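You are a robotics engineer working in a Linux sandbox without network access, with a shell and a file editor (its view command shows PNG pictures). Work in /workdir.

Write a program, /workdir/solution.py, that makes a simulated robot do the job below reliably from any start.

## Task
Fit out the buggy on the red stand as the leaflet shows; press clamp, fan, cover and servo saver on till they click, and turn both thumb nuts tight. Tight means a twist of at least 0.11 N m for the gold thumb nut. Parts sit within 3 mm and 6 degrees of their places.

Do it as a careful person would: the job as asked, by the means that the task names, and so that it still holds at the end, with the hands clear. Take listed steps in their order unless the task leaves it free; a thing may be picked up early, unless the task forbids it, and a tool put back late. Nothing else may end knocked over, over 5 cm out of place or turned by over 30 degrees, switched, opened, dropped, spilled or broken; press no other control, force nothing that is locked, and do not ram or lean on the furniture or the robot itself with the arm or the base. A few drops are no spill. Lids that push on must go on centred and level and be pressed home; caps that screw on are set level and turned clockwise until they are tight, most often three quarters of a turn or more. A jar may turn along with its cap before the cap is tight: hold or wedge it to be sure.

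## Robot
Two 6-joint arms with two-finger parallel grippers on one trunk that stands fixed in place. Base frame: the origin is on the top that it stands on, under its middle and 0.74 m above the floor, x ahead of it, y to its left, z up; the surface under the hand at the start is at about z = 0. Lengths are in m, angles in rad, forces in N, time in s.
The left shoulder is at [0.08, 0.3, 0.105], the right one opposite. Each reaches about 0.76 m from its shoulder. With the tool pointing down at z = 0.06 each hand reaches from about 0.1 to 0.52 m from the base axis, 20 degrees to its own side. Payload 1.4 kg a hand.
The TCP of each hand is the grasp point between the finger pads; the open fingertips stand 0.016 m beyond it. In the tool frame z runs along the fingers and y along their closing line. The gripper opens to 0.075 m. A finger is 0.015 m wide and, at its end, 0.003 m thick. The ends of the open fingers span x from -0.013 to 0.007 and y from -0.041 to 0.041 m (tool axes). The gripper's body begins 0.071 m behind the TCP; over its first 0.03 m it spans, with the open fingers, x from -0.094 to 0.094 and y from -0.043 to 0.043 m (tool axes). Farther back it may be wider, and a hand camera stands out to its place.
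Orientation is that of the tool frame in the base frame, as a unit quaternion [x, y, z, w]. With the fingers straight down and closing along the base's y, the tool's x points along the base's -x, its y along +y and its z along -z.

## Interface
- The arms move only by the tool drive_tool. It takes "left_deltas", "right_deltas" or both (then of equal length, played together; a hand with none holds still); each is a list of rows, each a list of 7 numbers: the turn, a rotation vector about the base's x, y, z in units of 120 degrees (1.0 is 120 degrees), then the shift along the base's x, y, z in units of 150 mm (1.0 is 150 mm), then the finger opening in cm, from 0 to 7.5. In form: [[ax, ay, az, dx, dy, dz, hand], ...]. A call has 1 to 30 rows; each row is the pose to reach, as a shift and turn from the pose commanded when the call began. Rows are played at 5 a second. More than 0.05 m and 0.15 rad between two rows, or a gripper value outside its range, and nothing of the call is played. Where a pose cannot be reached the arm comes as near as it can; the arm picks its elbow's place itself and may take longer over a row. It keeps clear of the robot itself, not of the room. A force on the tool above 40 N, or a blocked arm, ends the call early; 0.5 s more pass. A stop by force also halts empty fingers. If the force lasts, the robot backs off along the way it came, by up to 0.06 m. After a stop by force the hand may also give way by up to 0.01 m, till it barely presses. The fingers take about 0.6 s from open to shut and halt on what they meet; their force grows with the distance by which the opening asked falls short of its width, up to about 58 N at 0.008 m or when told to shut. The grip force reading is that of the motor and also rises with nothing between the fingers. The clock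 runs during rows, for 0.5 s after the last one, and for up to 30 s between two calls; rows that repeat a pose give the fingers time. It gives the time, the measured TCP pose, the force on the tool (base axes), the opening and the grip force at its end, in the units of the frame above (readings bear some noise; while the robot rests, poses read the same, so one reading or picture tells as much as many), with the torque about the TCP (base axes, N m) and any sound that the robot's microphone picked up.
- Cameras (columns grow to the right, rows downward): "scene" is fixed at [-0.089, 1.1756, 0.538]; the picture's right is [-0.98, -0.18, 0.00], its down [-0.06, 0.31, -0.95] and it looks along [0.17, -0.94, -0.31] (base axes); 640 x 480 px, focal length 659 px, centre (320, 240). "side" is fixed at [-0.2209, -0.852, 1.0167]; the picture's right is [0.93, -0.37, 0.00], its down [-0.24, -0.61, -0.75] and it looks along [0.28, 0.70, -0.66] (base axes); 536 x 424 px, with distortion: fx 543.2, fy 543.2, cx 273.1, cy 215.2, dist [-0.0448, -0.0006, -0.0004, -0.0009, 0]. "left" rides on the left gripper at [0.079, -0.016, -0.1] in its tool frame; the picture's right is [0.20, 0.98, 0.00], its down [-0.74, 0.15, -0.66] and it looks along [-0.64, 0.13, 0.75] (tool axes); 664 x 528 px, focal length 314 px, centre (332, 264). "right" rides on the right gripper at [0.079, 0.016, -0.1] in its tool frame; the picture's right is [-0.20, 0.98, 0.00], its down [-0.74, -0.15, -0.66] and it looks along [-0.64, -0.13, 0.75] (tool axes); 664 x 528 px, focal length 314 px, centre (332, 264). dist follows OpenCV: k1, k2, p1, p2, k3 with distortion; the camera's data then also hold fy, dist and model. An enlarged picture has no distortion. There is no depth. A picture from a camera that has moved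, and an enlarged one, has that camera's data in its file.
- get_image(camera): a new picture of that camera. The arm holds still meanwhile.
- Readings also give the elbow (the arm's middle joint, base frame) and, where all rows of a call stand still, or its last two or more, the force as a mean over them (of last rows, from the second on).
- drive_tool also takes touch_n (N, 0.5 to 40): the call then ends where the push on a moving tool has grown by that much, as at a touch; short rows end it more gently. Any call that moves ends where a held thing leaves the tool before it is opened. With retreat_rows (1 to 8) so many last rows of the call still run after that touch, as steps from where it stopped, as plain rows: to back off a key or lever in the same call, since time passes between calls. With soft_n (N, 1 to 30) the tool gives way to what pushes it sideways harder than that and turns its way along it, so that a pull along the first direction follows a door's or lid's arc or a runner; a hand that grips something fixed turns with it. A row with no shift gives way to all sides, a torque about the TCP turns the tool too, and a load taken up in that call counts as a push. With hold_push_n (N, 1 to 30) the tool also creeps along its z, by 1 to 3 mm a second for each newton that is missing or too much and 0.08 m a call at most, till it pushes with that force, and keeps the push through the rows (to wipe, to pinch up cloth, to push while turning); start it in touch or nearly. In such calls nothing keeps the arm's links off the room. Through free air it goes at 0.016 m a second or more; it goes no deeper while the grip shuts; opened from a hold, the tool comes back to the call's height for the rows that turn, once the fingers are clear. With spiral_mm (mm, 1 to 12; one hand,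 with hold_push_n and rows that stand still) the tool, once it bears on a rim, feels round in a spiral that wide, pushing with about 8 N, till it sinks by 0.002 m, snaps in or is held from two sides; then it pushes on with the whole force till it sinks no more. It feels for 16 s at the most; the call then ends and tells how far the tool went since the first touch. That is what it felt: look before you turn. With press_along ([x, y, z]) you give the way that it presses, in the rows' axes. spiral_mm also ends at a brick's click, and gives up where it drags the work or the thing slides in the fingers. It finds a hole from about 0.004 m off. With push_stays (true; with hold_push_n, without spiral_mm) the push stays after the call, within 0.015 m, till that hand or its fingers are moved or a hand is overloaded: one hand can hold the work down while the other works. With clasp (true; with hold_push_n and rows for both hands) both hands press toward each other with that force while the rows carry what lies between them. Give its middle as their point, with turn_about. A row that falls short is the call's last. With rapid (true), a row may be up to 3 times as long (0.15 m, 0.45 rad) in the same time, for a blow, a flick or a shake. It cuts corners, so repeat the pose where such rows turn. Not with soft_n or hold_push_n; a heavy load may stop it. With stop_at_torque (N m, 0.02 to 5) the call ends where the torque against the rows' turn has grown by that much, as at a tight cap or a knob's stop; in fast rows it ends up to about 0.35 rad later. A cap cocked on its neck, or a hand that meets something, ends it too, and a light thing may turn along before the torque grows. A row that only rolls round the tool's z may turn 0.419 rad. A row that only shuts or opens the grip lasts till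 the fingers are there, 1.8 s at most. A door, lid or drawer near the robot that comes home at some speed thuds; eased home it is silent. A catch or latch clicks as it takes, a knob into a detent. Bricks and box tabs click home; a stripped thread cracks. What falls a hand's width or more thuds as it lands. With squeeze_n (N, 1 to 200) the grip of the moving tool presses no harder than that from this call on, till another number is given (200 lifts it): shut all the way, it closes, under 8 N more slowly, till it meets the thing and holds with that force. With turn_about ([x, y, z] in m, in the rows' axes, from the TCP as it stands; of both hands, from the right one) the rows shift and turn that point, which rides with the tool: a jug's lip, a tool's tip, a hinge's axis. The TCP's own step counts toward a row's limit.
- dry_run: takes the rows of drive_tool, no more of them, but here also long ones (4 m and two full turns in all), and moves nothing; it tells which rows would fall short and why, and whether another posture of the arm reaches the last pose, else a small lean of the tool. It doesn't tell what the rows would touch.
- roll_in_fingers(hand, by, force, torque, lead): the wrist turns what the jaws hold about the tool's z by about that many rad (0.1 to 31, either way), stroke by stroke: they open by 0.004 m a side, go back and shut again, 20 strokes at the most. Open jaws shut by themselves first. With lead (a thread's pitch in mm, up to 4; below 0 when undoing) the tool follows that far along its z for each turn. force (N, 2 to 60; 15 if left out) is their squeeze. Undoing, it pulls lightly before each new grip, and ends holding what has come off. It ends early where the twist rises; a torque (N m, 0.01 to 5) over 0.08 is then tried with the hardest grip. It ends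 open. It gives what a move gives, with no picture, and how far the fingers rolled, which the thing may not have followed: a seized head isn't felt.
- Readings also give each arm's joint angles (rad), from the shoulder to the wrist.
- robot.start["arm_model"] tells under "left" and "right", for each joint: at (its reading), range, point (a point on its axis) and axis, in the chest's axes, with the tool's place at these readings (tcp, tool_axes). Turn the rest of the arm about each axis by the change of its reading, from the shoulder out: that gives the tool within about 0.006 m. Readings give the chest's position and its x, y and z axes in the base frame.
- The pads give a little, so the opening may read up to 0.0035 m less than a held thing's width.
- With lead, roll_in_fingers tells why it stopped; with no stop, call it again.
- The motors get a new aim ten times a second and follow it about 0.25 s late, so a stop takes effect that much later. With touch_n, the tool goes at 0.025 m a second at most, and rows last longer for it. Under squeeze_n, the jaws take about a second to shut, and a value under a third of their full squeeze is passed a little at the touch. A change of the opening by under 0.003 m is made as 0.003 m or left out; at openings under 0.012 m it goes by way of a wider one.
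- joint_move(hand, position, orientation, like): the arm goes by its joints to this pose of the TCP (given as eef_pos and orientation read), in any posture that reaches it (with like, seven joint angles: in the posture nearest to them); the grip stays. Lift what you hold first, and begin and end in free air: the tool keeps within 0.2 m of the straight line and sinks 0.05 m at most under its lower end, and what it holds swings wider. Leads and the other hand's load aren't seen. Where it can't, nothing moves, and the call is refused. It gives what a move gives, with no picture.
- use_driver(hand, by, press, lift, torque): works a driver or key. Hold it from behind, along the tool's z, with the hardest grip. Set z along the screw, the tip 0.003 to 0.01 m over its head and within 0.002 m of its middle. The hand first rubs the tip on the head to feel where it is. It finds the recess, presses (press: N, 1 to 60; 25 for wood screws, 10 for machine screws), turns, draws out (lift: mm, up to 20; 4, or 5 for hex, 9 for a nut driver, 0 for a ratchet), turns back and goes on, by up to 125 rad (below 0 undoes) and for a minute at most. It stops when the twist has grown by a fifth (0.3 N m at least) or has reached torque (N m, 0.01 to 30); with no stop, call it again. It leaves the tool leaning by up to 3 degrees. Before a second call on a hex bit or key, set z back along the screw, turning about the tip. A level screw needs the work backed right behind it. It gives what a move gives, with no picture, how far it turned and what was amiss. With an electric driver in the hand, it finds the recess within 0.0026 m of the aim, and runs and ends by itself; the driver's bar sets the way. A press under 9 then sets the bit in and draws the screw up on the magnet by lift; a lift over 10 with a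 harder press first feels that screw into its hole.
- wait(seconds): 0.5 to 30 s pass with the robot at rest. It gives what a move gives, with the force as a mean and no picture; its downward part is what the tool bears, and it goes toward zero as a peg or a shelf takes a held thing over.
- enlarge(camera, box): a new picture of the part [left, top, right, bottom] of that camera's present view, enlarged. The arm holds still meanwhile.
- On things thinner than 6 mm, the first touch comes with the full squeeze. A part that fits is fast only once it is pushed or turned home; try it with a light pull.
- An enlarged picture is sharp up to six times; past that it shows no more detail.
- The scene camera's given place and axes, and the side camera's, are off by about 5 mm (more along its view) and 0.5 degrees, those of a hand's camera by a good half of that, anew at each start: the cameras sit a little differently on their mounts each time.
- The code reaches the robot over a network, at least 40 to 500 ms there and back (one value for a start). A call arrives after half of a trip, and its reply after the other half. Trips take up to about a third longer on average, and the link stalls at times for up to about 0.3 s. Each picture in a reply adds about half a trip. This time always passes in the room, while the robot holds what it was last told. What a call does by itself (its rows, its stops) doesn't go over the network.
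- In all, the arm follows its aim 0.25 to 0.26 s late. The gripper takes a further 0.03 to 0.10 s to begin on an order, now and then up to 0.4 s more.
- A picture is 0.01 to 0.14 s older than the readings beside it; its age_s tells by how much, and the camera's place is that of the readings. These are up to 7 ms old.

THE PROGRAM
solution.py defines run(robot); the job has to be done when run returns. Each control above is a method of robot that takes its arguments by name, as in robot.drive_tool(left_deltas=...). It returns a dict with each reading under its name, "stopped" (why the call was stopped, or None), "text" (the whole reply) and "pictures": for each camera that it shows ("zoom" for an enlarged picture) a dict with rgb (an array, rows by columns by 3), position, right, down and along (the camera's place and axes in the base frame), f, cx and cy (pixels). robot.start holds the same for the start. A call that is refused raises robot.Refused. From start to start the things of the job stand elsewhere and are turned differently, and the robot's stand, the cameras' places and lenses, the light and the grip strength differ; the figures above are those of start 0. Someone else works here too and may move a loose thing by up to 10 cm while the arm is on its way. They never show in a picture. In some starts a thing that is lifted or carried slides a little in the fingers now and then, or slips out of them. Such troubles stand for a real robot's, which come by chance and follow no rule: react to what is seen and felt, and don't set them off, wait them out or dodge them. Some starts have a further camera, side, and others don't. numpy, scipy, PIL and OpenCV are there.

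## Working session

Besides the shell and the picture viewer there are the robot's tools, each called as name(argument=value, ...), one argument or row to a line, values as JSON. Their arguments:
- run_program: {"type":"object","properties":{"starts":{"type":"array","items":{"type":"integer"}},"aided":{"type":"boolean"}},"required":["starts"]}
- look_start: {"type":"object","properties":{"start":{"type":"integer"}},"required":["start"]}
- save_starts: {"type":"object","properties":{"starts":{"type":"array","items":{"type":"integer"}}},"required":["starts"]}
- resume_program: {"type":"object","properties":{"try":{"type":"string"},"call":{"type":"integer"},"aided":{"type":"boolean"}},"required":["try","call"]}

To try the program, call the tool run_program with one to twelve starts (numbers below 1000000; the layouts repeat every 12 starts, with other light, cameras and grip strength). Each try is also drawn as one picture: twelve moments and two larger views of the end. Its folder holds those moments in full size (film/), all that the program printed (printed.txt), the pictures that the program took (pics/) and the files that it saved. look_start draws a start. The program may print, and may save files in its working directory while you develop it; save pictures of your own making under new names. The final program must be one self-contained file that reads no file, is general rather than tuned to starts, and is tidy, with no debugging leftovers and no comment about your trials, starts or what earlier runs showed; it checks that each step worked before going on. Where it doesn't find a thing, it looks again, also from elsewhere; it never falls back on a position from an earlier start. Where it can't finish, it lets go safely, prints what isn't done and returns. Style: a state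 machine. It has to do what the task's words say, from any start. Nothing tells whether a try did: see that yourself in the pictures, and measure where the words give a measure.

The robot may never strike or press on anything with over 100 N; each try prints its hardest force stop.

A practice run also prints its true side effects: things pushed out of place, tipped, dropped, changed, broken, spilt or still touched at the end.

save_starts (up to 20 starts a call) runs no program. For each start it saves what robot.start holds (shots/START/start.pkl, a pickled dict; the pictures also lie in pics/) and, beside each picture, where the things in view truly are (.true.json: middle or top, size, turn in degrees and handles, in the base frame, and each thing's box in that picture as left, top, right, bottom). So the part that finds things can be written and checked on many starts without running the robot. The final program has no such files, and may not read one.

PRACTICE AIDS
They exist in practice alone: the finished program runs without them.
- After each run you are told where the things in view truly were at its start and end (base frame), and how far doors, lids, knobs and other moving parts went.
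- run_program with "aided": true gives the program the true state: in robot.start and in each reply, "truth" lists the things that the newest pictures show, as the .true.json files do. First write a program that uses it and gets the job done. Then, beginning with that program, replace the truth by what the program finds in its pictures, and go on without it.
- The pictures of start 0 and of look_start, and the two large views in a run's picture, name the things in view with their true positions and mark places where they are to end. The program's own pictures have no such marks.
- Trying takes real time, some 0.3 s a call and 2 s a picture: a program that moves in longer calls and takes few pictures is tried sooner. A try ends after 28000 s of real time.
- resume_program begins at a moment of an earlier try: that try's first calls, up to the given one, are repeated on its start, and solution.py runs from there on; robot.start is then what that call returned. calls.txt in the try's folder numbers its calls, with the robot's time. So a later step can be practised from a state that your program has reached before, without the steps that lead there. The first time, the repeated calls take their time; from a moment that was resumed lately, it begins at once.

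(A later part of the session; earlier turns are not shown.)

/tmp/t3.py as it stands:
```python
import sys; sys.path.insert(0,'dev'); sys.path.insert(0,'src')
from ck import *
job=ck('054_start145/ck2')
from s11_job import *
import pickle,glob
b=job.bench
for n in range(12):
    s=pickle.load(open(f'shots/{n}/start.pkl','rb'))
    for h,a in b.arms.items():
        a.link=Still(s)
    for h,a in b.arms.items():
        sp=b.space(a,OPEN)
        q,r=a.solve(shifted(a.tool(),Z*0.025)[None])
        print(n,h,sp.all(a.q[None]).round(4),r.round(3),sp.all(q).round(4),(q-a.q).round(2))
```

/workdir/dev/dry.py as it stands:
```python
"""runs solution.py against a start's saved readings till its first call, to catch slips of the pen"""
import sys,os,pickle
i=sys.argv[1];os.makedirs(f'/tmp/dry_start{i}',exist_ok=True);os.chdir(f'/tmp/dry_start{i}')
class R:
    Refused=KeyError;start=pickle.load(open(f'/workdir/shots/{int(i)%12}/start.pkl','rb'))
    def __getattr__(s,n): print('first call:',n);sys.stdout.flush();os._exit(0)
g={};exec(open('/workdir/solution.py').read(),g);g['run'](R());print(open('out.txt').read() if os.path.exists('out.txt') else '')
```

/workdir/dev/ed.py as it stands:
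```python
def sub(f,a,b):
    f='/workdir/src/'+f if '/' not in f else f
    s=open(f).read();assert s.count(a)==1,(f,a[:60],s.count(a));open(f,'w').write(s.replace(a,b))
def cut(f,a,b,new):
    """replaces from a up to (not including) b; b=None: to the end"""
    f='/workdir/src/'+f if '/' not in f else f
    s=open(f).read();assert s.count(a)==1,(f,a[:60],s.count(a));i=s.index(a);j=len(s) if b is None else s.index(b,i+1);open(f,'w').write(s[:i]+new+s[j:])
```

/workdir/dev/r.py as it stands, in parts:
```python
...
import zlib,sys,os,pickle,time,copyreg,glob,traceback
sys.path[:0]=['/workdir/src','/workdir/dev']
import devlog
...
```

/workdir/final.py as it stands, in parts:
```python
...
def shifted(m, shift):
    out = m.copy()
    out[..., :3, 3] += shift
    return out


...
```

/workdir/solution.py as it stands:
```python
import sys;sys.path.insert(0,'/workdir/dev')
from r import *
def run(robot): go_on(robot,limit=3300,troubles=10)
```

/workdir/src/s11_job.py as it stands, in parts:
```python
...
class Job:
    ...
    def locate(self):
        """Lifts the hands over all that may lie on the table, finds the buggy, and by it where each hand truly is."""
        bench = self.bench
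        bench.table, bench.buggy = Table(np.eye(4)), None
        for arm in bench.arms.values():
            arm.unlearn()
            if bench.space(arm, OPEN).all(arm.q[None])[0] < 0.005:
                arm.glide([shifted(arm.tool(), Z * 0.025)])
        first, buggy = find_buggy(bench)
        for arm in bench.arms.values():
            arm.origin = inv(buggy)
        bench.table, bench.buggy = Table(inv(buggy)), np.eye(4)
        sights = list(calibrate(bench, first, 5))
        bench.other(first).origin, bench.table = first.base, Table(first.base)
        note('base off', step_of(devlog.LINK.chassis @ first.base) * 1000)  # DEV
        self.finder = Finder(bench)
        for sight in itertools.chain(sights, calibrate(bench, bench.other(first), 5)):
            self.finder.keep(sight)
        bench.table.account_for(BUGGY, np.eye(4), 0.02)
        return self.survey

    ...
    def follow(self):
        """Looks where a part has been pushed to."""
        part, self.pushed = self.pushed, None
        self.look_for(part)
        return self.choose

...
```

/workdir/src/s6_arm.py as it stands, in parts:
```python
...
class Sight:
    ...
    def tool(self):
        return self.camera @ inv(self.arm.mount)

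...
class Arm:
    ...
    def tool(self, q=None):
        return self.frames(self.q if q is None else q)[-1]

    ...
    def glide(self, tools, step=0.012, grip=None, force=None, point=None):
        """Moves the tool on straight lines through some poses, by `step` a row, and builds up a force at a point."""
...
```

```bash
cd /workdir; cat > /tmp/e.py <<'E'
import sys; sys.path.insert(0,'/workdir/dev')
from ed import *
sub('s11_job.py','''                arm.glide([shifted(arm.tool(), Z * 0.025)])
''','''                arm.follow([arm.q - (0, 0.1, 0, 0, 0, 0)])
''')
E
python /tmp/e.py; sed -i 's/q,r=a.solve(shifted(a.tool(),Z\*0.025)\[None\])/q=a.q[None]-(0,.1,0,0,0,0);r=a.tool(q)[0,:3,3]-a.tool(a.q)[:3,3]/' /tmp/t3.py; python /tmp/t3.py | head -8; grep -n "def play" -A42 src/s6_arm.py
for s in 136 137 138 146; do echo == $s; grep -E "TROUBLE|MOVE|rake |HEARD" runs/054_start$s/out.txt | cut -c1-170 | head -60; done
```

```text
0 left [-0.0142] [-0.003  0.     0.032] [0.0171] [[ 0.  -0.1  0.   0.   0.   0. ]]
0 right [-0.0139] [-0.004 -0.     0.031] [0.0219] [[ 0.  -0.1  0.   0.   0.   0. ]]
1 left [-0.01] [-0.001 -0.002  0.033] [0.0105] [[ 0.  -0.1  0.   0.   0.   0. ]]
1 right [-0.0168] [-0.003 -0.     0.032] [0.0183] [[ 0.  -0.1  0.   0.   0.   0. ]]
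2 left [-0.0165] [-0.003  0.     0.032] [0.0135] [[ 0.  -0.1  0.   0.   0.   0. ]]
2 right [-0.0168] [-0.003 -0.     0.032] [0.0184] [[ 0.  -0.1  0.   0.   0.   0. ]]
3 left [-0.0122] [-0.003  0.     0.031] [0.0212] [[ 0.  -0.1  0.   0.   0.   0. ]]
3 right [-0.0157] [-0.003 -0.     0.031] [0.0197] [[ 0.  -0.1  0.   0.   0.   0. ]]
200:    def play(self, commands, grip=None, **options):
201-        """Plays commands with as many rows between them as a row's limits ask for."""
202-        rows = [self.commanded]
203-        for q in np.clip(commands, LOWER, UPPER):
204-            for count in itertools.count(1):
205-                way = np.linspace(rows[-1], q, count + 1)
206-                tools = forward(self.hand, way)
207-                distance, angle = apart(tools[:-1], tools[1:])
208-                if distance.max() < 0.045 and angle.max() < 0.14:
209-                    break
210-            rows += list(way[1:])
211-        self.rows(rows[1:], grip, **options)
212-
213-    def follow(self, way, grip=None, push=0, **options):
214-        """Moves through postures, leading each joint by as much as its friction makes it trail."""
215-        lead, commands = np.clip(self.commanded - self.q - self.offset(self.q) - self.push, -JOINT_LAG, JOINT_LAG), []
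216-        for a, b in zip([self.q, *way], way):
217-            lead = np.clip(lead + 4 * (b - a), -JOINT_LAG, JOINT_LAG)
218-            commands.append(b + 0.9 * lead + self.offset(b))
219-        pushes, self.push = np.linspace(self.push, push + np.zeros(6), len(way) + 1)[1:], push + np.zeros(6)
220-        self.play(commands + pushes, grip, **options)
221-
222-    def glide(self, tools, step=0.012, grip=None, force=None, point=None):
223-        """Moves the tool on straight lines through some poses, by `step` a row, and builds up a force at a point."""
224-        way = []
225-        for a, b in zip([self.tool(), *tools], tools):
226-            distance, angle = apart(a, b)
227-            way += list(between(a, b, np.linspace(0, 1, int(max(distance, 0.15 * angle) / step) + 2)[1:]))
228-        way = self.solve(np.array(way))[0]
229-        self.follow(way, grip, 0 if force is None else self.bearing(way[-1], force, point))
230-
231-    def settle(self, tool, tolerance, tries=3):
232-        """Works the joints through their friction till the tool has a pose; its height may be twice as far off.
233-
234-        After so many tries it goes on only while the tool is far off.
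235-        """
236-        goal = self.solve(tool)[0]
237-        for allowed in [tolerance] * tries + [tolerance + 0.0012] * 3:
238-            q, here = self.q, self.tool()
239-            if norm((here - tool)[:3, 3] * (1, 1, 0.5)) < allowed and apart(here, tool)[1] < 15 * allowed:
240-                return
241-            sign, off = np.sign(goal - q), np.abs(goal - q) * JOINT_LEVERS > 0.0003
242-            first = np.where(off, q + self.offset(q) + 0.6 * sign * JOINT_LAG, self.commanded)
== 136
119 771s MOVE motor right 0.68 12.0 > 0.68 12.0 [200.0 -235.0 0] 0 tip [10.0 0 13.0] w 36.0
141 800s MOVE motor right 0.04 6.0 > 2.31 6.0 seat 0 tip [0 0 13.0] w 36.0
170 843s MOVE clamp right 0.28 6.0 > 0.04 6.0 [177.9 -168.4 12.9] 0 tip [0 0 3.5] w 43.8
195 875s MOVE clamp right 1.58 36.0 > 1.52 35.3 [175.8 -139.6 4.1] 0 tip [0 0 3.5] w 43.8
216 902s MOVE clamp right 0.04 6.0 > 0.24 6.0 seat 0 tip [0 0 25.0] w 25.8
243 947s    HEARD snap None
250 960s rake speed controller [-135.7 168.2 11.4] 18.2
250 963s MOVE servo right 0.28 6.0 > 0.04 6.0 [-150.0 -35.0 0] 0 tip [0 0 18.0] w 20.0
274 992s rake speed controller [-135.7 168.2 11.4] 19.4
274 997s MOVE receiver left 0.44 0 > 0 0 [150.0 65.0 0] 0 tip [0 0 7.0] w 36.0
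277 1001s TROUBLE the left arm stopped: a pose was out of reach
282 1014s rake speed controller [-135.7 168.2 11.4] 19.4
282 1017s MOVE receiver left 0.18 12.0 > 0.22 12.0 [150.0 65.0 0] 0 tip [0 0 7.0] w 24.0
303 1045s rake speed controller [-135.7 168.2 11.4] 8.1
303 1045s MOVE strap right 0 0 > 0.24 0 [-300.0 -160.0 0] 0 tip [0 0 6.0] w 11.5
326 1079s rake speed controller [-135.7 168.2 11.4] 4.1
326 1079s MOVE strap left 0.18 12.0 > 3.9 12.0 [-52.6 251.2 3.0] [-53.7 -53.7 0] tip [0 0 7.1] w 11.5
330 1090s TROUBLE the strap is not where it was
335 1112s rake speed controller [-135.7 168.2 11.4] 10.7
335 1112s MOVE strap right 1.56 18.0 > 1.07 18.0 [-250.0 -160.0 0] 0 tip [0 -13.0 7.7] w 11.5
357 1134s rake speed controller [-135.7 168.2 11.4] 8.7
357 1134s MOVE strap left 3.8 0 > 4.8 0 [-52.6 251.2 3.0] [-53.7 -53.7 0] tip [0 0 6.0] w 11.5
400 1194s rake speed controller [-174.6 119.7 11.4] 4.6
400 1194s MOVE strap left 0.7 24.0 > 3.9 24.0 [-288.6 89.1 3.0] [49.3 13.2 0] tip [0 0 8.2] w 11.5
438 1255s TROUBLE there is no way to take the speed controller
442 1271s rake speed controller [-133.6 121.7 11.4] 2.61
442 1271s MOVE strap left 0.21 0 > 2.39 0 [-74.4 224.2 3.0] [-15.5 -26.8 0] tip [0 0 6.0] w 11.5
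475 1339s MOVE speed controller left 0.85 0 > 0.55 0 [-175.0 65.0 0] 0 tip [11.0 0 9.0] w 34.0
493 1359s MOVE speed controller left 0 0 > 0.48 0 seat 0 tip [0 0 9.0] w 34.0
528 1398s MOVE fan left 0 0 > 0.48 0 seat 0 tip [0 0 6.0] w 28.0
558 1434s    HEARD snap None
565 1443s MOVE receiver left 0.08 0 > 0.08 0 seat 0 tip [0 0 7.0] w 24.0
595 1480s MOVE cover left 1.23 12.0 > 0.18 12.0 [-175.0 65.0 0] 0 tip [0 0 7.0] w 33.6
621 1509s MOVE cover left 0 0 > 0 0 seat 0 tip [0 0 7.0] w 45.6
648 1540s    HEARD snap None
655 1554s MOVE servo left 0 0 > 0 0 seat 0 tip [0 0 18.0] w 20.0
684 1587s MOVE servo saver left 0 0 > 0 0 seat 0 tip [0 0 3] w 15.0
713 1613s    HEARD snap None
720 1626s rake pack [-50.8 -179.5 12.1] 6.9
720 1626s MOVE strap left 0.06 0 > 0 0 [-150.0 40.0 0] 0 tip [0 0 6.0] w 11.5
740 1650s rake pack [-50.8 -179.5 12.1] 4.5
740 1650s MOVE strap right 0.18 12.0 > 4.3 12.0 [34.4 -243.5 3.0] [-76.0 0 0] tip [0 0 7.1] w 11.5
779 1712s rake pack [-118.7 -187.5 12.1] 6.8
779 1712s MOVE strap right 0.18 12.0 > 6.6 12.0 [-246.3 -153.3 3.0] [73.4 -19.7 0] tip [0 0 7.1] w 11.5
818 1760s rake pack [-69.6 -216.5 12.1] 2.44
818 1760s MOVE strap right 0.18 12.0 > 2.27 12.0 [-189.4 -184.4 3.0] [49.3 -13.2 0] tip [0 0 7.1] w 11.5
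850 1802s MOVE pack right 0.31 12.0 > 0.84 12.0 seat 0 tip [0 0 9.0] w 47.0
883 1837s rake thumb nut [-75.1 122.8 6.0] 8.0
883 1837s MOVE strap left 0.85 12.0 > 7.2 12.0 [-127.5 32.0 3.0] [38.0 65.8 0] tip [0 13.0 7.1] w 11.5
917 1885s MOVE strap left 0 0 > 0 0 seat 0 tip [0 0 6.0] w 11.5
955 1914s MOVE thumb nut right 0 0 > 0 0 seat 0 tip [0 0 4.0] w 20.0
1060 2069s    HEARD None stopped in row 3 (right hand): the torque grew by the amount asked; the commanded pose is now the measured one
1067 2074s    HEARD None stopped in row 3 (right hand): the torque grew by the amount asked; the commanded pose is now the measured one
1073 2080s MOVE thumb nut left 0.83 6.0 > 0.24 6.0 seat 0 tip [0 0 4.0] w 20.0
1163 2230s    HEARD None stopped in row 3 (left hand): the torque grew by the amount asked; the commanded pose is now the measured one
1170 2235s    HEARD None stopped in row 3 (left hand): the torque grew by the amount asked; the commanded pose is now the measured one
== 137
124 809s MOVE motor left 0.04 6.0 > 2.28 6.0 seat 0 tip [0 0 13.0] w 36.0
149 849s MOVE clamp left 0.44 0 > 0 0 [-177.9 -226.6 12.9] 0 tip [0 0 3.5] w 43.8
151 856s TROUBLE the clamp is not where it was
160 876s MOVE clamp left 0.24 6.0 > 0.04 6.0 [-147.1 -251.6 12.9] 0 tip [0 0 3.5] w 43.8
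181 907s MOVE clamp left 1.58 36.0 > 1.53 35.3 [-221.4 -82.0 4.1] 0 tip [0 0 3.5] w 43.8
200 938s MOVE clamp left 0 0 > 0.04 0 seat 0 tip [0 0 25.0] w 25.8
221 966s    HEARD snap None
228 981s MOVE speed controller left 1.43 12.0 > 1.62 12.0 seat 0 tip [0 11.0 9.0] w 34.0
264 1033s MOVE fan left 1.03 12.0 > 1.51 12.0 seat 0 tip [0 9.0 6.0] w 28.0
292 1066s    HEARD snap None
299 1072s MOVE receiver left 0 0 > 0 0 seat 0 tip [0 0 7.0] w 36.0
329 1115s rake cover [-127.6 131.6 9.5] 5.0
329 1115s MOVE strap left 0.18 12.0 > 4.9 12.0 [-158.2 17.4 3.0] [13.2 49.3 0] tip [0 0 7.1] w 11.5
361 1154s MOVE cover left 1.25 0 > 1.8 0 seat 0 tip [16.0 0 7.0] w 33.6
437 1247s TROUBLE the cover does not go into its place
447 1262s MOVE cover left 0 0 > 0 0 seat 0 tip [0 0 7.0] w 45.6
470 1300s    HEARD snap None
477 1319s MOVE servo left 0 0 > 0 0 [-175.0 -60.0 0] 0 tip [0 0 18.0] w 20.0
498 1351s MOVE servo left 0 0 > 0 0 seat 0 tip [0 0 18.0] w 20.0
524 1384s MOVE servo saver left 1.28 6.0 > 0.2 6.0 seat 0 tip [0 0 3] w 15.0
550 1422s    HEARD snap None
557 1437s rake pack [47.5 -123.9 12.1] 6.5
557 1437s MOVE strap right 1.37 24.0 > 5.1 24.0 [132.9 -187.9 3.0] [-181.0 0 0] tip [0 -13.0 8.2] w 11.5
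596 1507s MOVE pack left 5.9 6.0 > 0.28 6.0 seat 0 tip [0 0 9.0] w 47.0
634 1562s rake thumb nut [-2.89 129.3 6.0] 3.7
634 1562s MOVE strap left 0.21 12.0 > 3.5 12.0 [-44.4 184.5 3.0] [174.8 46.8 0] tip [0 0 7.1] w 11.5
678 1631s MOVE strap left 0 0 > 0 0 seat 0 tip [0 0 6.0] w 11.5
712 1670s MOVE thumb nut left 4.9 30.0 > 1.35 30.0 [-175.0 -60.0 0] 0 tip [0 0 6.0] w 20.0
735 1703s MOVE thumb nut left 0 0 > 0 0 seat 0 tip [0 0 4.0] w 20.0
824 1886s    HEARD None stopped in row 13 (left hand): the torque grew by the amount asked; the commanded pose is now the measured one
829 1891s    HEARD None stopped in row 3 (left hand): the torque grew by the amount asked; the commanded pose is now the measured one
835 1896s MOVE thumb nut left 0.04 0 > 0 0 seat 0 tip [0 0 4.0] w 20.0
924 2052s    HEARD None stopped in row 6 (left hand): the torque grew by the amount asked; the commanded pose is now the measured one
929 2056s    HEARD None stopped in row 3 (left hand): the torque grew by the amount asked; the commanded pose is now the measured one
== 138
150 834s MOVE motor right 0.98 19.9 > 0.98 19.9 [-200.0 -10.0 0] 0 tip [0 1.38 13.2] w 36.0
172 861s MOVE motor left 0.04 6.0 > 2.43 6.0 seat 0 tip [0 0 13.0] w 36.0
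208 914s MOVE clamp left 2.2 0 > 1.68 0 [-137.1 -45.8 12.9] 0 tip [0 16.5 16.9] w 33.7
237 962s MOVE clamp left 2.15 42.0 > 1.56 29.3 [-199.1 -15.0 4.1] 0 tip [0 0 3.5] w 43.8
259 992s MOVE clamp left 0.04 6.0 > 0.76 6.0 seat 0 tip [0 0 25.0] w 25.8
285 1017s    HEARD snap None
292 1024s MOVE speed controller left 0.12 0 > 1.45 0 seat 0 tip [0 0 9.0] w 34.0
327 1072s MOVE fan left 0.16 0 > 0.24 0 seat 0 tip [0 0 6.0] w 28.0
359 1107s    HEARD snap None
366 1115s MOVE receiver left 0 0 > 0 0 seat 0 tip [0 0 7.0] w 36.0
400 1157s MOVE cover left 7.0 6.0 > 1.03 6.0 seat 0 tip [0 11.0 7.0] w 45.6
405 1163s TROUBLE the left arm stopped: a pose was out of reach
411 1182s rake cover [-131.3 163.1 9.5] 7.8
411 1182s MOVE strap right 0 0 > 0 0 [-225.0 -10.0 0] 0 tip [0 0 6.0] w 11.5
433 1206s rake cover [-131.3 163.1 9.5] 5.3
433 1206s MOVE strap left 0 0 > 5.3 0 [-191.5 58.7 3.0] [38.0 65.8 0] tip [0 0 6.0] w 11.5
471 1253s MOVE cover left 1.08 0 > 0 0 seat 0 tip [0 0 7.0] w 45.6
501 1298s    HEARD snap None
508 1313s MOVE servo left 0 0 > 0 0 [150.0 40.0 0] 0 tip [0 0 18.0] w 20.0
529 1347s MOVE servo left 0 0 > 0 0 seat 0 tip [0 0 18.0] w 20.0
560 1385s MOVE servo saver left 0.21 0 > 0 0 seat 0 tip [0 0 3] w 15.0
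588 1421s    HEARD snap None
595 1433s MOVE pack right 1.14 12.0 > 0.42 12.0 [-100.0 -235.0 0] 0 tip [0 0 9.0] w 47.0
621 1476s MOVE pack left 0 0 > 0.08 0 seat 0 tip [0 0 9.0] w 47.0
658 1529s rake thumb nut [-47.5 106.2 6.0] 4.9
658 1529s MOVE strap left 0.67 0 > 4.2 0 [-73.4 170.2 3.0] [181.0 0 0] tip [0 13.0 6.0] w 11.5
701 1600s rake thumb nut [9.2 -117.8 6.0] 5.9
701 1600s MOVE strap left 0 0 > 0 0 [-200.0 -10.0 0] 0 tip [0 0 6.0] w 11.5
724 1625s rake thumb nut [9.2 -117.8 6.0] 4.6
724 1625s MOVE strap right 0.85 12.0 > 3.8 12.0 [50.7 -172.9 3.0] [-174.8 -46.8 0] tip [0 13.0 7.1] w 11.5
766 1682s MOVE strap left 0 0 > 0 0 seat 0 tip [0 0 6.0] w 11.5
809 1733s MOVE thumb nut left 0.36 6.0 > 0.28 6.0 seat 0 tip [0 0 4.0] w 20.0
909 1920s    HEARD None stopped in row 24 (left hand): the torque grew by the amount asked; the commanded pose is now the measured one
914 1924s    HEARD None stopped in row 3 (left hand): the torque grew by the amount asked; the commanded pose is now the measured one
920 1929s MOVE thumb nut left 0 0 > 0 0 seat 0 tip [0 0 4.0] w 20.0
1019 2086s    HEARD None stopped in row 22 (left hand): the torque grew by the amount asked; the commanded pose is now the measured one
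1026 2091s    HEARD None stopped in row 3 (left hand): the torque grew by the amount asked; the commanded pose is now the measured one
== 146
128 802s MOVE motor right 0.28 6.0 > 2.31 6.0 seat 0 tip [0 0 13.0] w 36.0
160 857s MOVE clamp right 1.27 0 > 0.31 0 [97.1 -218.4 12.9] 0 tip [-5.0 0 6.5] w 43.8
178 880s MOVE clamp right 1.1 30.0 > 2.71 41.3 [-229.0 -183.5 4.1] 0 tip [0 0 3.5] w 43.8
199 915s MOVE clamp right 0.04 6.0 > 0.24 6.0 seat 0 tip [0 0 25.0] w 25.8
223 954s    HEARD snap None
230 966s MOVE speed controller left 1.2 0 > 0.55 0 [175.0 165.0 0] 0 tip [0 11.0 9.0] w 34.0
244 988s    HEARD None stopped in row 4 (left hand): the held thing left the tool; the commanded pose is now the measured one
245 989s TROUBLE the left arm stopped: stopped in row 4 (left hand): the held thing left the tool; the commanded pose is now the measured one
254 1013s MOVE speed controller left 0 0 > 0 0 [175.0 153.6 16.8] 0 tip [0 0 9.0] w 34.0
256 1016s TROUBLE the speed controller lies another way round
261 1030s MOVE speed controller left 0.04 6.0 > 0.08 6.0 [178.9 175.7 16.8] 0 tip [0 0 9.0] w 34.0
278 1058s MOVE speed controller left 1.11 30.0 > 1.5 35.0 [172.2 172.8 6.9] 0 tip [0 0 9.0] w 34.0
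280 1065s TROUBLE the speed controller lies another way round
285 1083s MOVE speed controller left 1.44 30.0 > 1.49 35.0 [148.6 223.2 6.9] 0 tip [0 0 9.0] w 34.0
304 1106s MOVE speed controller left 0 0 > 0.48 0 seat 0 tip [0 0 9.0] w 34.0
348 1162s rake fan [24.7 143.9 5.6] 14.0
348 1162s MOVE strap right 0 0 > 0 0 [-275.0 -185.0 0] 0 tip [0 0 6.0] w 11.5
374 1190s rake fan [24.7 143.9 5.6] 11.0
374 1190s MOVE strap left 0.7 24.0 > 10.3 24.0 [-42.6 192.8 3.0] [26.8 15.5 0] tip [0 0 8.2] w 11.5
406 1256s rake fan [41.0 158.0 5.6] 13.7
406 1256s MOVE strap right 0 0 > 0 0 [-150.0 15.0 0] 0 tip [0 0 6.0] w 11.5
431 1297s rake fan [41.0 158.0 5.6] 12.1
431 1297s MOVE strap left 0.85 12.0 > 11.3 12.0 [126.4 197.2 3.0] [-49.3 13.2 0] tip [0 -13.0 7.1] w 11.5
462 1384s rake fan [5.5 174.6 5.6] 24.2
462 1387s MOVE servo left 0 0 > 0 0 [175.0 90.0 0] 0 tip [0 0 18.0] w 20.0
478 1412s MOVE fan left 2.43 30.0 > 1.55 30.0 [175.0 190.0 0] 0 tip [0 9.0 6.0] w 28.0
500 1438s MOVE fan left 0 0 > 0.2 0 seat 0 tip [0 0 6.0] w 28.0
526 1473s    HEARD snap None
533 1481s MOVE receiver left 0.21 0 > 0 0 seat 0 tip [0 0 7.0] w 36.0
569 1517s rake cover [92.1 87.8 9.5] 4.2
569 1517s MOVE strap left 0 0 > 4.2 0 [126.5 156.3 3.0] [15.5 -26.8 0] tip [0 0 6.0] w 11.5
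600 1569s MOVE cover left 2.09 6.0 > 1.03 6.0 seat 0 tip [0 0 7.0] w 33.6
627 1600s    HEARD snap None
634 1609s MOVE servo left 0 0 > 0 0 seat 0 tip [0 0 18.0] w 20.0
661 1640s MOVE servo saver left 0 0 > 0 0 seat 0 tip [0 0 3] w 15.0
684 1665s    HEARD snap None
691 1677s rake pack [-20.6 -168.3 12.1] 7.3
691 1677s MOVE strap right 0.75 0 > 6.6 0 [63.4 -232.3 3.0] [-106.0 0 0] tip [0 13.0 6.0] w 11.5
733 1743s rake pack [-92.6 -165.1 12.1] 4.7
733 1743s MOVE strap right 0.94 12.0 > 3.8 12.0 [9.7 -224.1 3.0] [-65.8 38.0 0] tip [0 0 7.1] w 11.5
769 1793s MOVE pack left 1.73 6.0 > 0.65 6.0 [150.0 40.0 0] 0 tip [0 12.0 9.0] w 47.0
792 1822s MOVE pack left 0.08 0 > 0.08 0 seat 0 tip [0 0 9.0] w 47.0
826 1867s MOVE strap right 0.04 6.0 > 0.2 6.0 seat 0 tip [0 0 6.6] w 11.5
864 1906s MOVE thumb nut left 0.07 6.0 > 0.28 6.0 seat 0 tip [0 0 4.0] w 20.0
956 2052s    HEARD None stopped in row 3 (left hand): the torque grew by the amount asked; the commanded pose is now the measured one
962 2056s    HEARD None stopped in row 3 (left hand): the torque grew by the amount asked; the commanded pose is now the measured one
968 2062s MOVE thumb nut left 0.04 6.0 > 0.2 6.0 seat 0 tip [0 0 4.0] w 20.0
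1054 2198s    HEARD None stopped in row 5 (left hand): the torque grew by the amount asked; the commanded pose is now the measured one
1060 2203s    HEARD None stopped in row 3 (left hand): the torque grew by the amount asked; the commanded pose is now the measured one
```

```bash
cd /workdir; python dev/build.py solution.py && timeout 500 python dev/dry.py 3 2>&1 | tail -8; cp -r src bak/src_055; cp solution.py bak/solution_055.py; wc -l solution.py
```

```text
unused global COVER
unused global _
undefined set()
3284 lines; longer than 130: []
first call: drive_tool
3283 solution.py
```

run_program(
  starts=[147,148,149,150,151,152,153,154,155,156,157,158],
)

```text
start 147: the program ran to its end; ended at 2158 s after 981 calls; force stops 0; side effects: none; picture: runs/055_start147/film.png
truly, at the start (base frame, m): silver buggy motor middle [0.49, 0.076, 0.018], turned -179.0 degrees; orange speed controller middle [0.362, 0.163, 0.012], turned -133.0 degrees; purple receiver middle [0.412, 0.23, 0.008], turned -97.0 degrees; red banded servo middle [0.209, 0.221, 0.021], turned -179.0 degrees; long stick pack middle [0.348, -0.134, 0.012], turned 48.0 degrees; blue battery strap middle [0.199, -0.113, 0.007], turned 98.0 degrees; red finned motor clamp middle [0.606, -0.146, 0.013], turned 64.0 degrees; black cooling fan middle [0.482, 0.179, 0.006], turned -144.0 degrees; clear receiver cover middle [0.111, 0.157, 0.01], turned 55.0 degrees; white servo saver middle [0.146, 0.067, 0.006], turned 165.0 degrees; gold thumb nut middle [0.423, 0.015, 0.006], turned 0.0 degrees; gold thumb nut middle [0.463, -0.11, 0.006], turned -52.0 degrees; boxed shocks middle [0.342, -0.32, 0.011], turned -90.0 degrees; club address label middle [0.5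, -0.358, 0.075], turned -90.0 degrees; front right buggy wheel middle [0.407, 0.175, 0.062], turned to -0.0 degrees (shut 0.0, open 360.0); boxed bearings middle [0.392, -0.398, 0.012], turned -90.0 degrees
truly, at the end (base frame, m): silver buggy motor middle [0.355, -0.023, 0.063], turned 0.0 degrees; orange speed controller middle [0.353, 0.027, 0.055], turned -90.0 degrees; purple receiver middle [0.353, 0.076, 0.051], turned -90.0 degrees; red banded servo middle [0.352, 0.121, 0.064], turned -90.0 degrees; long stick pack middle [0.285, 0.045, 0.055], turned -90.0 degrees; blue battery strap middle [0.284, 0.045, 0.074], turned -90.0 degrees; red finned motor clamp middle [0.35, -0.023, 0.077], turned -90.0 degrees; black cooling fan middle [0.353, 0.028, 0.07], turned -179.0 degrees; clear receiver cover middle [0.352, 0.076, 0.053], turned 89.0 degrees; white servo saver middle [0.342, 0.129, 0.086], turned -91.0 degrees; gold thumb nut middle [0.284, -0.035, 0.076], turned -98.0 degrees; gold thumb nut middle [0.284, 0.125, 0.076], turned -125.0 degrees; brown spares carton left bottom flap middle [0.25, -0.535, 0.008], turned to 0.0 degrees (shut 90.0, open 0.0); brown spares carton front bottom flap middle [0.246, -0.565, 0.002], turned to 0.0 degrees (shut 90.0, open 0.0); boxed servo middle [0.242, -0.398, 0.013], turned -90.0 degrees; brown spares carton left wall middle [0.332, -0.535, 0.008], turned to 2.0 degrees (shut 90.0, open 0.0)
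truly, parts that move: front right buggy wheel turns from 0 (shut) to 360 (open) degrees: -0 at the start, -0 to -0 on the way, -0 at the end; front left buggy wheel turns from 0 (shut) to 360 (open) degrees: -0 at the start, -0 to -0 on the way, -0 at the end; rear right buggy wheel turns from 0 (shut) to 360 (open) degrees: -0 at the start, -0 to -0 on the way, -0 at the end; rear left buggy wheel turns from 0 (shut) to 360 (open) degrees: -0 at the start, -0 to -0 on the way, -0 at the end; brown spares carton left bottom flap turns from 90 (shut) to 0 (open) degrees: 0 at the start, 0 to 0 on the way, 0 at the end; brown spares carton front bottom flap turns from 90 (shut) to 0 (open) degrees: 0 at the start, 0 to 0 on the way, 0 at the end; brown spares carton left wall turns from 90 (shut) to 0 (open) degrees: 2 at the start, 2 to 2 on the way, 2 at the end
  448 s: the motor is fitted
  575 s: the clamp is fitted
  851 s: the speed controller is fitted
  908 s: the fan is fitted
  963 s: the receiver is fitted
 1014 s: the cover is fitted
 1118 s: the servo is fitted
 1163 s: the servo saver is fitted
 1362 s: the pack is fitted
 1417 s: the strap is fitted
 1818 s: the thumb nut is fitted
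 2154 s: the thumb nut is fitted
 2158 s: 12 of 12 parts are fitted

start 148: the program ran to its end; ended at 2527 s after 1086 calls; force stops 0; side effects: none; picture: runs/055_start148/film.png
truly, at the start (base frame, m): silver buggy motor middle [0.417, -0.024, 0.018], turned -165.0 degrees; orange speed controller middle [0.138, 0.213, 0.012], turned -74.0 degrees; purple receiver middle [0.193, 0.297, 0.008], turned 110.0 degrees; red banded servo middle [0.112, 0.112, 0.021], turned 19.0 degrees; long stick pack middle [0.219, -0.136, 0.012], turned -152.0 degrees; blue battery strap middle [0.308, -0.226, 0.007], turned 2.0 degrees; red finned motor clamp middle [0.377, -0.158, 0.013], turned -132.0 degrees; black cooling fan middle [0.424, 0.037, 0.006], turned 70.0 degrees; white servo saver middle [0.342, 0.301, 0.006], turned 34.0 degrees; gold thumb nut middle [0.194, 0.167, 0.006], turned -55.0 degrees; gold thumb nut middle [0.11, -0.102, 0.006], turned 74.0 degrees; club address label middle [0.45, -0.358, 0.075], turned -90.0 degrees; label feeder middle [0.476, -0.358, 0.038], turned -90.0 degrees; front right buggy wheel middle [0.357, 0.175, 0.062], turned to -0.0 degrees (shut 0.0, open 360.0); boxed shocks middle [0.292, -0.32, 0.011], turned -90.0 degrees; boxed bearings middle [0.342, -0.398, 0.012], turned -90.0 degrees
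truly, at the end (base frame, m): silver buggy motor middle [0.304, -0.023, 0.063], turned 0.0 degrees; orange speed controller middle [0.302, 0.028, 0.055], turned 90.0 degrees; purple receiver middle [0.303, 0.076, 0.051], turned -90.0 degrees; red banded servo middle [0.303, 0.121, 0.064], turned -90.0 degrees; long stick pack middle [0.236, 0.046, 0.055], turned -90.0 degrees; blue battery strap middle [0.234, 0.045, 0.074], turned 89.0 degrees; red finned motor clamp middle [0.3, -0.023, 0.077], turned -91.0 degrees; black cooling fan middle [0.302, 0.028, 0.069], turned 0.0 degrees; clear receiver cover middle [0.302, 0.076, 0.053], turned -90.0 degrees; white servo saver middle [0.292, 0.129, 0.086], turned -89.0 degrees; gold thumb nut middle [0.235, 0.125, 0.076], turned 139.0 degrees; gold thumb nut middle [0.234, -0.035, 0.076], turned 7.0 degrees; brown spares carton left bottom flap middle [0.2, -0.535, 0.008], turned to 0.0 degrees (shut 90.0, open 0.0); brown spares carton left wall middle [0.282, -0.535, 0.008], turned to 2.0 degrees (shut 90.0, open 0.0); boxed servo middle [0.192, -0.398, 0.013], turned -90.0 degrees; boxed pinions middle [0.275, -0.398, 0.01], turned -90.0 degrees
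truly, parts that move: front right buggy wheel turns from 0 (shut) to 360 (open) degrees: -0 at the start, -0.1 to -0 on the way, -0.1 at the end; front left buggy wheel turns from 0 (shut) to 360 (open) degrees: -0 at the start, -0.1 to -0 on the way, -0.1 at the end; brown spares carton left bottom flap turns from 90 (shut) to 0 (open) degrees: 0 at the start, 0 to 0 on the way, 0 at the end; rear right buggy wheel turns from 0 (shut) to 360 (open) degrees: -0 at the start, -0.1 to -0 on the way, -0.1 at the end; rear left buggy wheel turns from 0 (shut) to 360 (open) degrees: -0 at the start, -0.1 to -0 on the way, -0.1 at the end; brown spares carton left wall turns from 90 (shut) to 0 (open) degrees: 2 at the start, 2 to 2 on the way, 2 at the end; brown spares carton front bottom flap turns from 90 (shut) to 0 (open) degrees: 0 at the start, 0 to 0 on the way, 0 at the end; brown spares carton left top flap turns from 90 (shut) to 0 (open) degrees: 0 at the start, 0 to 0 on the way, 0 at the end
  425 s: the motor is fitted
  556 s: the clamp is fitted
  775 s: the speed controller is fitted
  826 s: the fan is fitted
  886 s: the receiver is fitted
  922 s: setback, as the left arm stopped: stopped in row 8 (left hand): the held thing left the tool; the commanded pose is now the measured one
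 1051 s: the cover is fitted
 1156 s: the servo is fitted
 1164 s: setback, as the servo saver is not where it was
 1223 s: the servo saver is fitted
 1594 s: setback, as the right arm stopped: stopped in row 19 (right hand): the held thing left the tool; the commanded pose is now the measured one
 1750 s: the pack is fitted
 1920 s: the strap is fitted
 2214 s: the thumb nut is fitted
 2522 s: the thumb nut is fitted
 2527 s: 12 of 12 parts are fitted

start 149: the program ran to its end; ended at 1916 s after 861 calls; force stops 0; side effects: none; picture: runs/055_start149/film.png
truly, at the start (base frame, m): silver buggy motor middle [0.143, 0.093, 0.018], turned -133.0 degrees; orange speed controller middle [0.126, 0.421, 0.012], turned 117.0 degrees; purple receiver middle [0.438, 0.422, 0.008], turned 106.0 degrees; red banded servo middle [0.359, 0.453, 0.021], turned 141.0 degrees; long stick pack middle [0.368, 0.073, 0.012], turned -10.0 degrees; blue battery strap middle [0.327, -0.099, 0.007], turned 2.0 degrees; red finned motor clamp middle [0.405, -0.01, 0.013], turned 121.0 degrees; black cooling fan middle [0.138, 0.229, 0.006], turned 86.0 degrees; clear receiver cover middle [0.191, 0.328, 0.01], turned 161.0 degrees; white servo saver middle [0.375, 0.396, 0.006], turned 6.0 degrees; gold thumb nut middle [0.317, 0.323, 0.006], turned -103.0 degrees; gold thumb nut middle [0.419, 0.306, 0.006], turned 128.0 degrees; front right buggy wheel middle [0.407, 0.325, 0.062], turned to -0.5 degrees (shut 0.0, open 360.0); boxed bearings middle [0.392, -0.248, 0.012], turned -90.0 degrees; buggy chassis middle [0.32, 0.204, 0.076], turned -90.0 degrees; club address label middle [0.5, -0.208, 0.075], turned -90.0 degrees
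truly, at the end (base frame, m): silver buggy motor middle [0.353, 0.128, 0.063], turned -1.0 degrees; orange speed controller middle [0.352, 0.179, 0.055], turned -90.0 degrees; purple receiver middle [0.352, 0.227, 0.051], turned -90.0 degrees; red banded servo middle [0.352, 0.271, 0.064], turned -91.0 degrees; long stick pack middle [0.283, 0.195, 0.055], turned -91.0 degrees; blue battery strap middle [0.283, 0.196, 0.074], turned -90.0 degrees; red finned motor clamp middle [0.35, 0.127, 0.077], turned -90.0 degrees; black cooling fan middle [0.352, 0.179, 0.069], turned -180.0 degrees; clear receiver cover middle [0.352, 0.226, 0.053], turned 90.0 degrees; white servo saver middle [0.342, 0.28, 0.086], turned -90.0 degrees; gold thumb nut middle [0.284, 0.276, 0.076], turned -119.0 degrees; gold thumb nut middle [0.283, 0.116, 0.076], turned 87.0 degrees; front left buggy wheel middle [0.233, 0.326, 0.062], turned to -0.0 degrees (shut 0.0, open 360.0); brown spares carton back bottom flap middle [0.246, -0.555, 0.011], turned to 0.0 degrees (shut 90.0, open 0.0); brown spares carton back wall middle [0.332, -0.555, 0.011], turned to 178.0 degrees (shut 90.0, open 0.0); brown spares carton front bottom flap middle [0.246, -0.415, 0.002], turned to 0.0 degrees (shut 90.0, open 0.0)
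truly, parts that move: front right buggy wheel turns from 0 (shut) to 360 (open) degrees: -0.5 at the start, -0.5 to -0.5 on the way, -0.5 at the end; front left buggy wheel turns from 0 (shut) to 360 (open) degrees: 0 at the start, 0 to 0 on the way, -0 at the end; rear right buggy wheel turns from 0 (shut) to 360 (open) degrees: 0 at the start, 0 to 0 on the way, -0 at the end; rear left buggy wheel turns from 0 (shut) to 360 (open) degrees: 0 at the start, 0 to 0 on the way, 0 at the end; brown spares carton back bottom flap turns from 90 (shut) to 0 (open) degrees: 0 at the start, 0 to 0 on the way, 0 at the end; brown spares carton back wall turns from 90 (shut) to 0 (open) degrees: 178 at the start, 178 to 178 on the way, 178 at the end; brown spares carton front bottom flap turns from 90 (shut) to 0 (open) degrees: 0 at the start, 0 to 0 on the way, 0 at the end
  396 s: the motor is fitted
  526 s: the clamp is fitted
  637 s: the speed controller is fitted
  680 s: the fan is fitted
  724 s: the receiver is fitted
  846 s: the cover is fitted
  934 s: the servo is fitted
  988 s: the servo saver is fitted
 1153 s: the pack is fitted
 1317 s: the strap is fitted
 1644 s: the thumb nut is fitted
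 1911 s: the thumb nut is fitted
 1915 s: 12 of 12 parts are fitted

start 150: the program ran to its end; ended at 2816 s after 1231 calls; force stops 0; side effects: none; picture: runs/055_start150/film.png
truly, at the start (base frame, m): silver buggy motor middle [0.585, -0.146, 0.018], turned -88.0 degrees; orange speed controller middle [0.414, 0.293, 0.012], turned 170.0 degrees; purple receiver middle [0.306, 0.354, 0.008], turned 123.0 degrees; red banded servo middle [0.277, 0.3, 0.021], turned 110.0 degrees; long stick pack middle [0.208, -0.085, 0.012], turned -11.0 degrees; blue battery strap middle [0.243, -0.189, 0.007], turned 21.0 degrees; red finned motor clamp middle [0.444, 0.004, 0.013], turned 58.0 degrees; black cooling fan middle [0.427, 0.097, 0.006], turned 42.0 degrees; clear receiver cover middle [0.188, 0.258, 0.01], turned -89.0 degrees; white servo saver middle [0.186, 0.16, 0.006], turned 58.0 degrees; gold thumb nut middle [0.272, 0.201, 0.006], turned 105.0 degrees; front right buggy wheel middle [0.407, 0.225, 0.062], turned to -0.0 degrees (shut 0.0, open 360.0); club address label middle [0.5, -0.308, 0.075], turned -90.0 degrees; boxed bearings middle [0.392, -0.348, 0.012], turned -90.0 degrees; boxed shocks middle [0.342, -0.27, 0.011], turned -90.0 degrees; boxed pinions middle [0.325, -0.348, 0.01], turned -90.0 degrees
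truly, at the end (base frame, m): silver buggy motor middle [0.353, 0.027, 0.063], turned 0.0 degrees; orange speed controller middle [0.351, 0.078, 0.055], turned 90.0 degrees; purple receiver middle [0.352, 0.127, 0.051], turned -90.0 degrees; red banded servo middle [0.351, 0.171, 0.064], turned -90.0 degrees; long stick pack middle [0.283, 0.096, 0.055], turned -90.0 degrees; blue battery strap middle [0.284, 0.096, 0.074], turned 90.0 degrees; red finned motor clamp middle [0.349, 0.027, 0.077], turned 90.0 degrees; black cooling fan middle [0.351, 0.078, 0.069], turned 0.0 degrees; clear receiver cover middle [0.352, 0.126, 0.053], turned 90.0 degrees; white servo saver middle [0.341, 0.179, 0.086], turned -90.0 degrees; gold thumb nut middle [0.284, 0.175, 0.076], turned -46.0 degrees; gold thumb nut middle [0.283, 0.015, 0.076], turned -141.0 degrees; brown spares carton left bottom flap middle [0.25, -0.485, 0.008], turned to 0.0 degrees (shut 90.0, open 0.0); brown spares carton front bottom flap middle [0.246, -0.515, 0.002], turned to 0.0 degrees (shut 90.0, open 0.0); brown spares carton left wall middle [0.332, -0.485, 0.008], turned to 2.0 degrees (shut 90.0, open 0.0); brown spares carton back bottom flap middle [0.246, -0.655, 0.011], turned to 0.0 degrees (shut 90.0, open 0.0)
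truly, parts that move: front right buggy wheel turns from 0 (shut) to 360 (open) degrees: -0 at the start, -0 to -0 on the way, 0 at the end; front left buggy wheel turns from 0 (shut) to 360 (open) degrees: -0 at the start, -0 to -0 on the way, 0 at the end; brown spares carton left bottom flap turns from 90 (shut) to 0 (open) degrees: 0 at the start, 0 to 0 on the way, 0 at the end; rear left buggy wheel turns from 0 (shut) to 360 (open) degrees: -0 at the start, -0 to -0 on the way, 0 at the end; rear right buggy wheel turns from 0 (shut) to 360 (open) degrees: -0 at the start, -0 to -0 on the way, 0 at the end; brown spares carton front bottom flap turns from 90 (shut) to 0 (open) degrees: 0 at the start, 0 to 0 on the way, 0 at the end; brown spares carton left wall turns from 90 (shut) to 0 (open) degrees: 2 at the start, 2 to 2 on the way, 2 at the end; brown spares carton back bottom flap turns from 90 (shut) to 0 (open) degrees: 0 at the start, 0 to 0 on the way, 0 at the end
  516 s: the motor is fitted
  640 s: the clamp is fitted
  703 s: the speed controller is fitted
  761 s: the fan is fitted
  817 s: the receiver is fitted
  832 s: setback, as the left arm stopped: a pose was out of reach
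 1009 s: the cover is fitted
 1095 s: the servo is fitted
 1147 s: the servo saver is fitted
 1268 s: the pack is fitted
 1594 s: the strap is fitted
 1904 s: the thumb nut is fitted
 1919 s: setback, as the thumb nut is not where it was
 2306 s: setback, as the fingers do not get round the thumb nut
 2469 s: setback, as the thumb nut is not where it was
 2486 s: setback, as the thumb nut is not where it was
 2811 s: the thumb nut is fitted
 2815 s: 12 of 12 parts are fitted

start 151: the program ran to its end; ended at 2185 s after 1077 calls; force stops 0; side effects: none; picture: runs/055_start151/film.png
truly, at the start (base frame, m): silver buggy motor middle [0.359, 0.091, 0.018], turned 157.0 degrees; orange speed controller middle [0.081, 0.531, 0.012], turned 8.0 degrees; purple receiver middle [0.217, 0.322, 0.008], turned 81.0 degrees; red banded servo middle [0.454, 0.617, 0.021], turned -88.0 degrees; long stick pack middle [0.204, 0.087, 0.012], turned 1.0 degrees; blue battery strap middle [0.365, 0.015, 0.007], turned -6.0 degrees; red finned motor clamp middle [0.509, 0.189, 0.013], turned 132.0 degrees; black cooling fan middle [0.453, 0.311, 0.006], turned 99.0 degrees; clear receiver cover middle [0.554, 0.563, 0.01], turned 123.0 degrees; white servo saver middle [0.384, 0.179, 0.006], turned -169.0 degrees; gold thumb nut middle [0.287, 0.453, 0.006], turned -101.0 degrees; gold thumb nut middle [0.45, 0.227, 0.006], turned 0.0 degrees; buggy chassis middle [0.32, 0.304, 0.076], turned -90.0 degrees; brown spares carton left top flap middle [0.414, -0.285, 0.008], turned to 0.0 degrees (shut 90.0, open 0.0); brown spares carton front top flap middle [0.418, -0.315, 0.002], turned to 0.0 degrees (shut 90.0, open 0.0); brown spares carton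 left wall middle [0.332, -0.285, 0.008], turned to 2.0 degrees (shut 90.0, open 0.0)
truly, at the end (base frame, m): silver buggy motor middle [0.353, 0.227, 0.063], turned 0.0 degrees; orange speed controller middle [0.352, 0.278, 0.055], turned -90.0 degrees; purple receiver middle [0.351, 0.326, 0.051], turned -90.0 degrees; red banded servo middle [0.351, 0.37, 0.064], turned -90.0 degrees; long stick pack middle [0.281, 0.295, 0.055], turned -90.0 degrees; blue battery strap middle [0.283, 0.295, 0.074], turned 90.0 degrees; red finned motor clamp middle [0.35, 0.227, 0.077], turned 90.0 degrees; black cooling fan middle [0.352, 0.278, 0.069], turned -180.0 degrees; clear receiver cover middle [0.352, 0.326, 0.053], turned -90.0 degrees; white servo saver middle [0.342, 0.379, 0.086], turned -90.0 degrees; gold thumb nut middle [0.284, 0.375, 0.076], turned -151.0 degrees; gold thumb nut middle [0.284, 0.215, 0.076], turned 28.0 degrees; front left buggy wheel middle [0.233, 0.425, 0.062], turned to -0.0 degrees (shut 0.0, open 360.0); brown spares carton back bottom flap middle [0.246, -0.455, 0.011], turned to 0.0 degrees (shut 90.0, open 0.0); brown spares carton back wall middle [0.332, -0.455, 0.011], turned to 178.0 degrees (shut 90.0, open 0.0); front right buggy wheel middle [0.407, 0.425, 0.062], turned to -0.0 degrees (shut 0.0, open 360.0)
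truly, parts that move: brown spares carton left top flap turns from 90 (shut) to 0 (open) degrees: 0 at the start, 0 to 0 on the way, 0 at the end; brown spares carton front top flap turns from 90 (shut) to 0 (open) degrees: 0 at the start, 0 to 0 on the way, 0 at the end; brown spares carton left wall turns from 90 (shut) to 0 (open) degrees: 2 at the start, 2 to 2 on the way, 2 at the end; rear right buggy wheel turns from 0 (shut) to 360 (open) degrees: -0 at the start, -0 to -0 on the way, -0 at the end; front right buggy wheel turns from 0 (shut) to 360 (open) degrees: -0 at the start, -0 to -0 on the way, -0 at the end; rear left buggy wheel turns from 0 (shut) to 360 (open) degrees: -0 at the start, -0 to -0 on the way, -0 at the end; front left buggy wheel turns from 0 (shut) to 360 (open) degrees: -0 at the start, -0 to -0 on the way, -0 at the end; brown spares carton back wall turns from 90 (shut) to 0 (open) degrees: 178 at the start, 178 to 178 on the way, 178 at the end
  406 s: the motor is fitted
  529 s: the clamp is fitted
  580 s: the speed controller is fitted
  627 s: the fan is fitted
  714 s: setback, as the strap is not where it was
  854 s: the receiver is fitted
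  939 s: the cover is fitted
  987 s: the servo is fitted
 1238 s: setback, as the left arm stopped: stopped in row 9 (left hand): the held thing left the tool; the commanded pose is now the measured one
 1488 s: the servo saver is fitted
 1549 s: the pack is fitted
 1593 s: the strap is fitted
 1868 s: the thumb nut is fitted
 2181 s: the thumb nut is fitted
 2185 s: 12 of 12 parts are fitted

start 152: the program ran to its end; ended at 1932 s after 897 calls; force stops 0; side effects: none; picture: runs/055_start152/film.png
truly, at the start (base frame, m): silver buggy motor middle [0.438, -0.06, 0.018], turned 67.0 degrees; orange speed controller middle [0.424, 0.298, 0.012], turned 41.0 degrees; purple receiver middle [0.434, 0.372, 0.008], turned -144.0 degrees; red banded servo middle [0.464, 0.083, 0.021], turned 83.0 degrees; long stick pack middle [0.34, -0.095, 0.012], turned -70.0 degrees; blue battery strap middle [0.187, -0.148, 0.007], turned -19.0 degrees; red finned motor clamp middle [0.529, -0.171, 0.013], turned -120.0 degrees; black cooling fan middle [0.119, 0.233, 0.006], turned -172.0 degrees; clear receiver cover middle [0.177, -0.053, 0.01], turned 113.0 degrees; white servo saver middle [0.434, 0.227, 0.006], turned -6.0 degrees; gold thumb nut middle [0.225, 0.103, 0.006], turned -11.0 degrees; gold thumb nut middle [0.327, -0.193, 0.006], turned -87.0 degrees; front right buggy wheel middle [0.407, 0.225, 0.062], turned to -0.0 degrees (shut 0.0, open 360.0); club address label middle [0.5, -0.308, 0.075], turned -90.0 degrees; boxed bearings middle [0.392, -0.348, 0.012], turned -90.0 degrees; boxed shocks middle [0.342, -0.27, 0.011], turned -90.0 degrees
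truly, at the end (base frame, m): silver buggy motor middle [0.353, 0.027, 0.063], turned 0.0 degrees; orange speed controller middle [0.351, 0.077, 0.055], turned -90.0 degrees; purple receiver middle [0.352, 0.125, 0.051], turned -90.0 degrees; red banded servo middle [0.352, 0.17, 0.064], turned -90.0 degrees; long stick pack middle [0.285, 0.095, 0.055], turned -90.0 degrees; blue battery strap middle [0.284, 0.095, 0.074], turned 89.0 degrees; red finned motor clamp middle [0.349, 0.026, 0.077], turned -90.0 degrees; black cooling fan middle [0.351, 0.077, 0.069], turned -90.0 degrees; clear receiver cover middle [0.352, 0.125, 0.053], turned -90.0 degrees; white servo saver middle [0.342, 0.178, 0.086], turned -90.0 degrees; gold thumb nut middle [0.283, 0.014, 0.076], turned -114.0 degrees; gold thumb nut middle [0.284, 0.174, 0.076], turned 102.0 degrees; brown spares carton left bottom flap middle [0.25, -0.485, 0.008], turned to 0.0 degrees (shut 90.0, open 0.0); brown spares carton front bottom flap middle [0.246, -0.515, 0.002], turned to 0.0 degrees (shut 90.0, open 0.0); brown spares carton left wall middle [0.332, -0.485, 0.008], turned to 2.0 degrees (shut 90.0, open 0.0); boxed servo middle [0.242, -0.348, 0.013], turned -90.0 degrees
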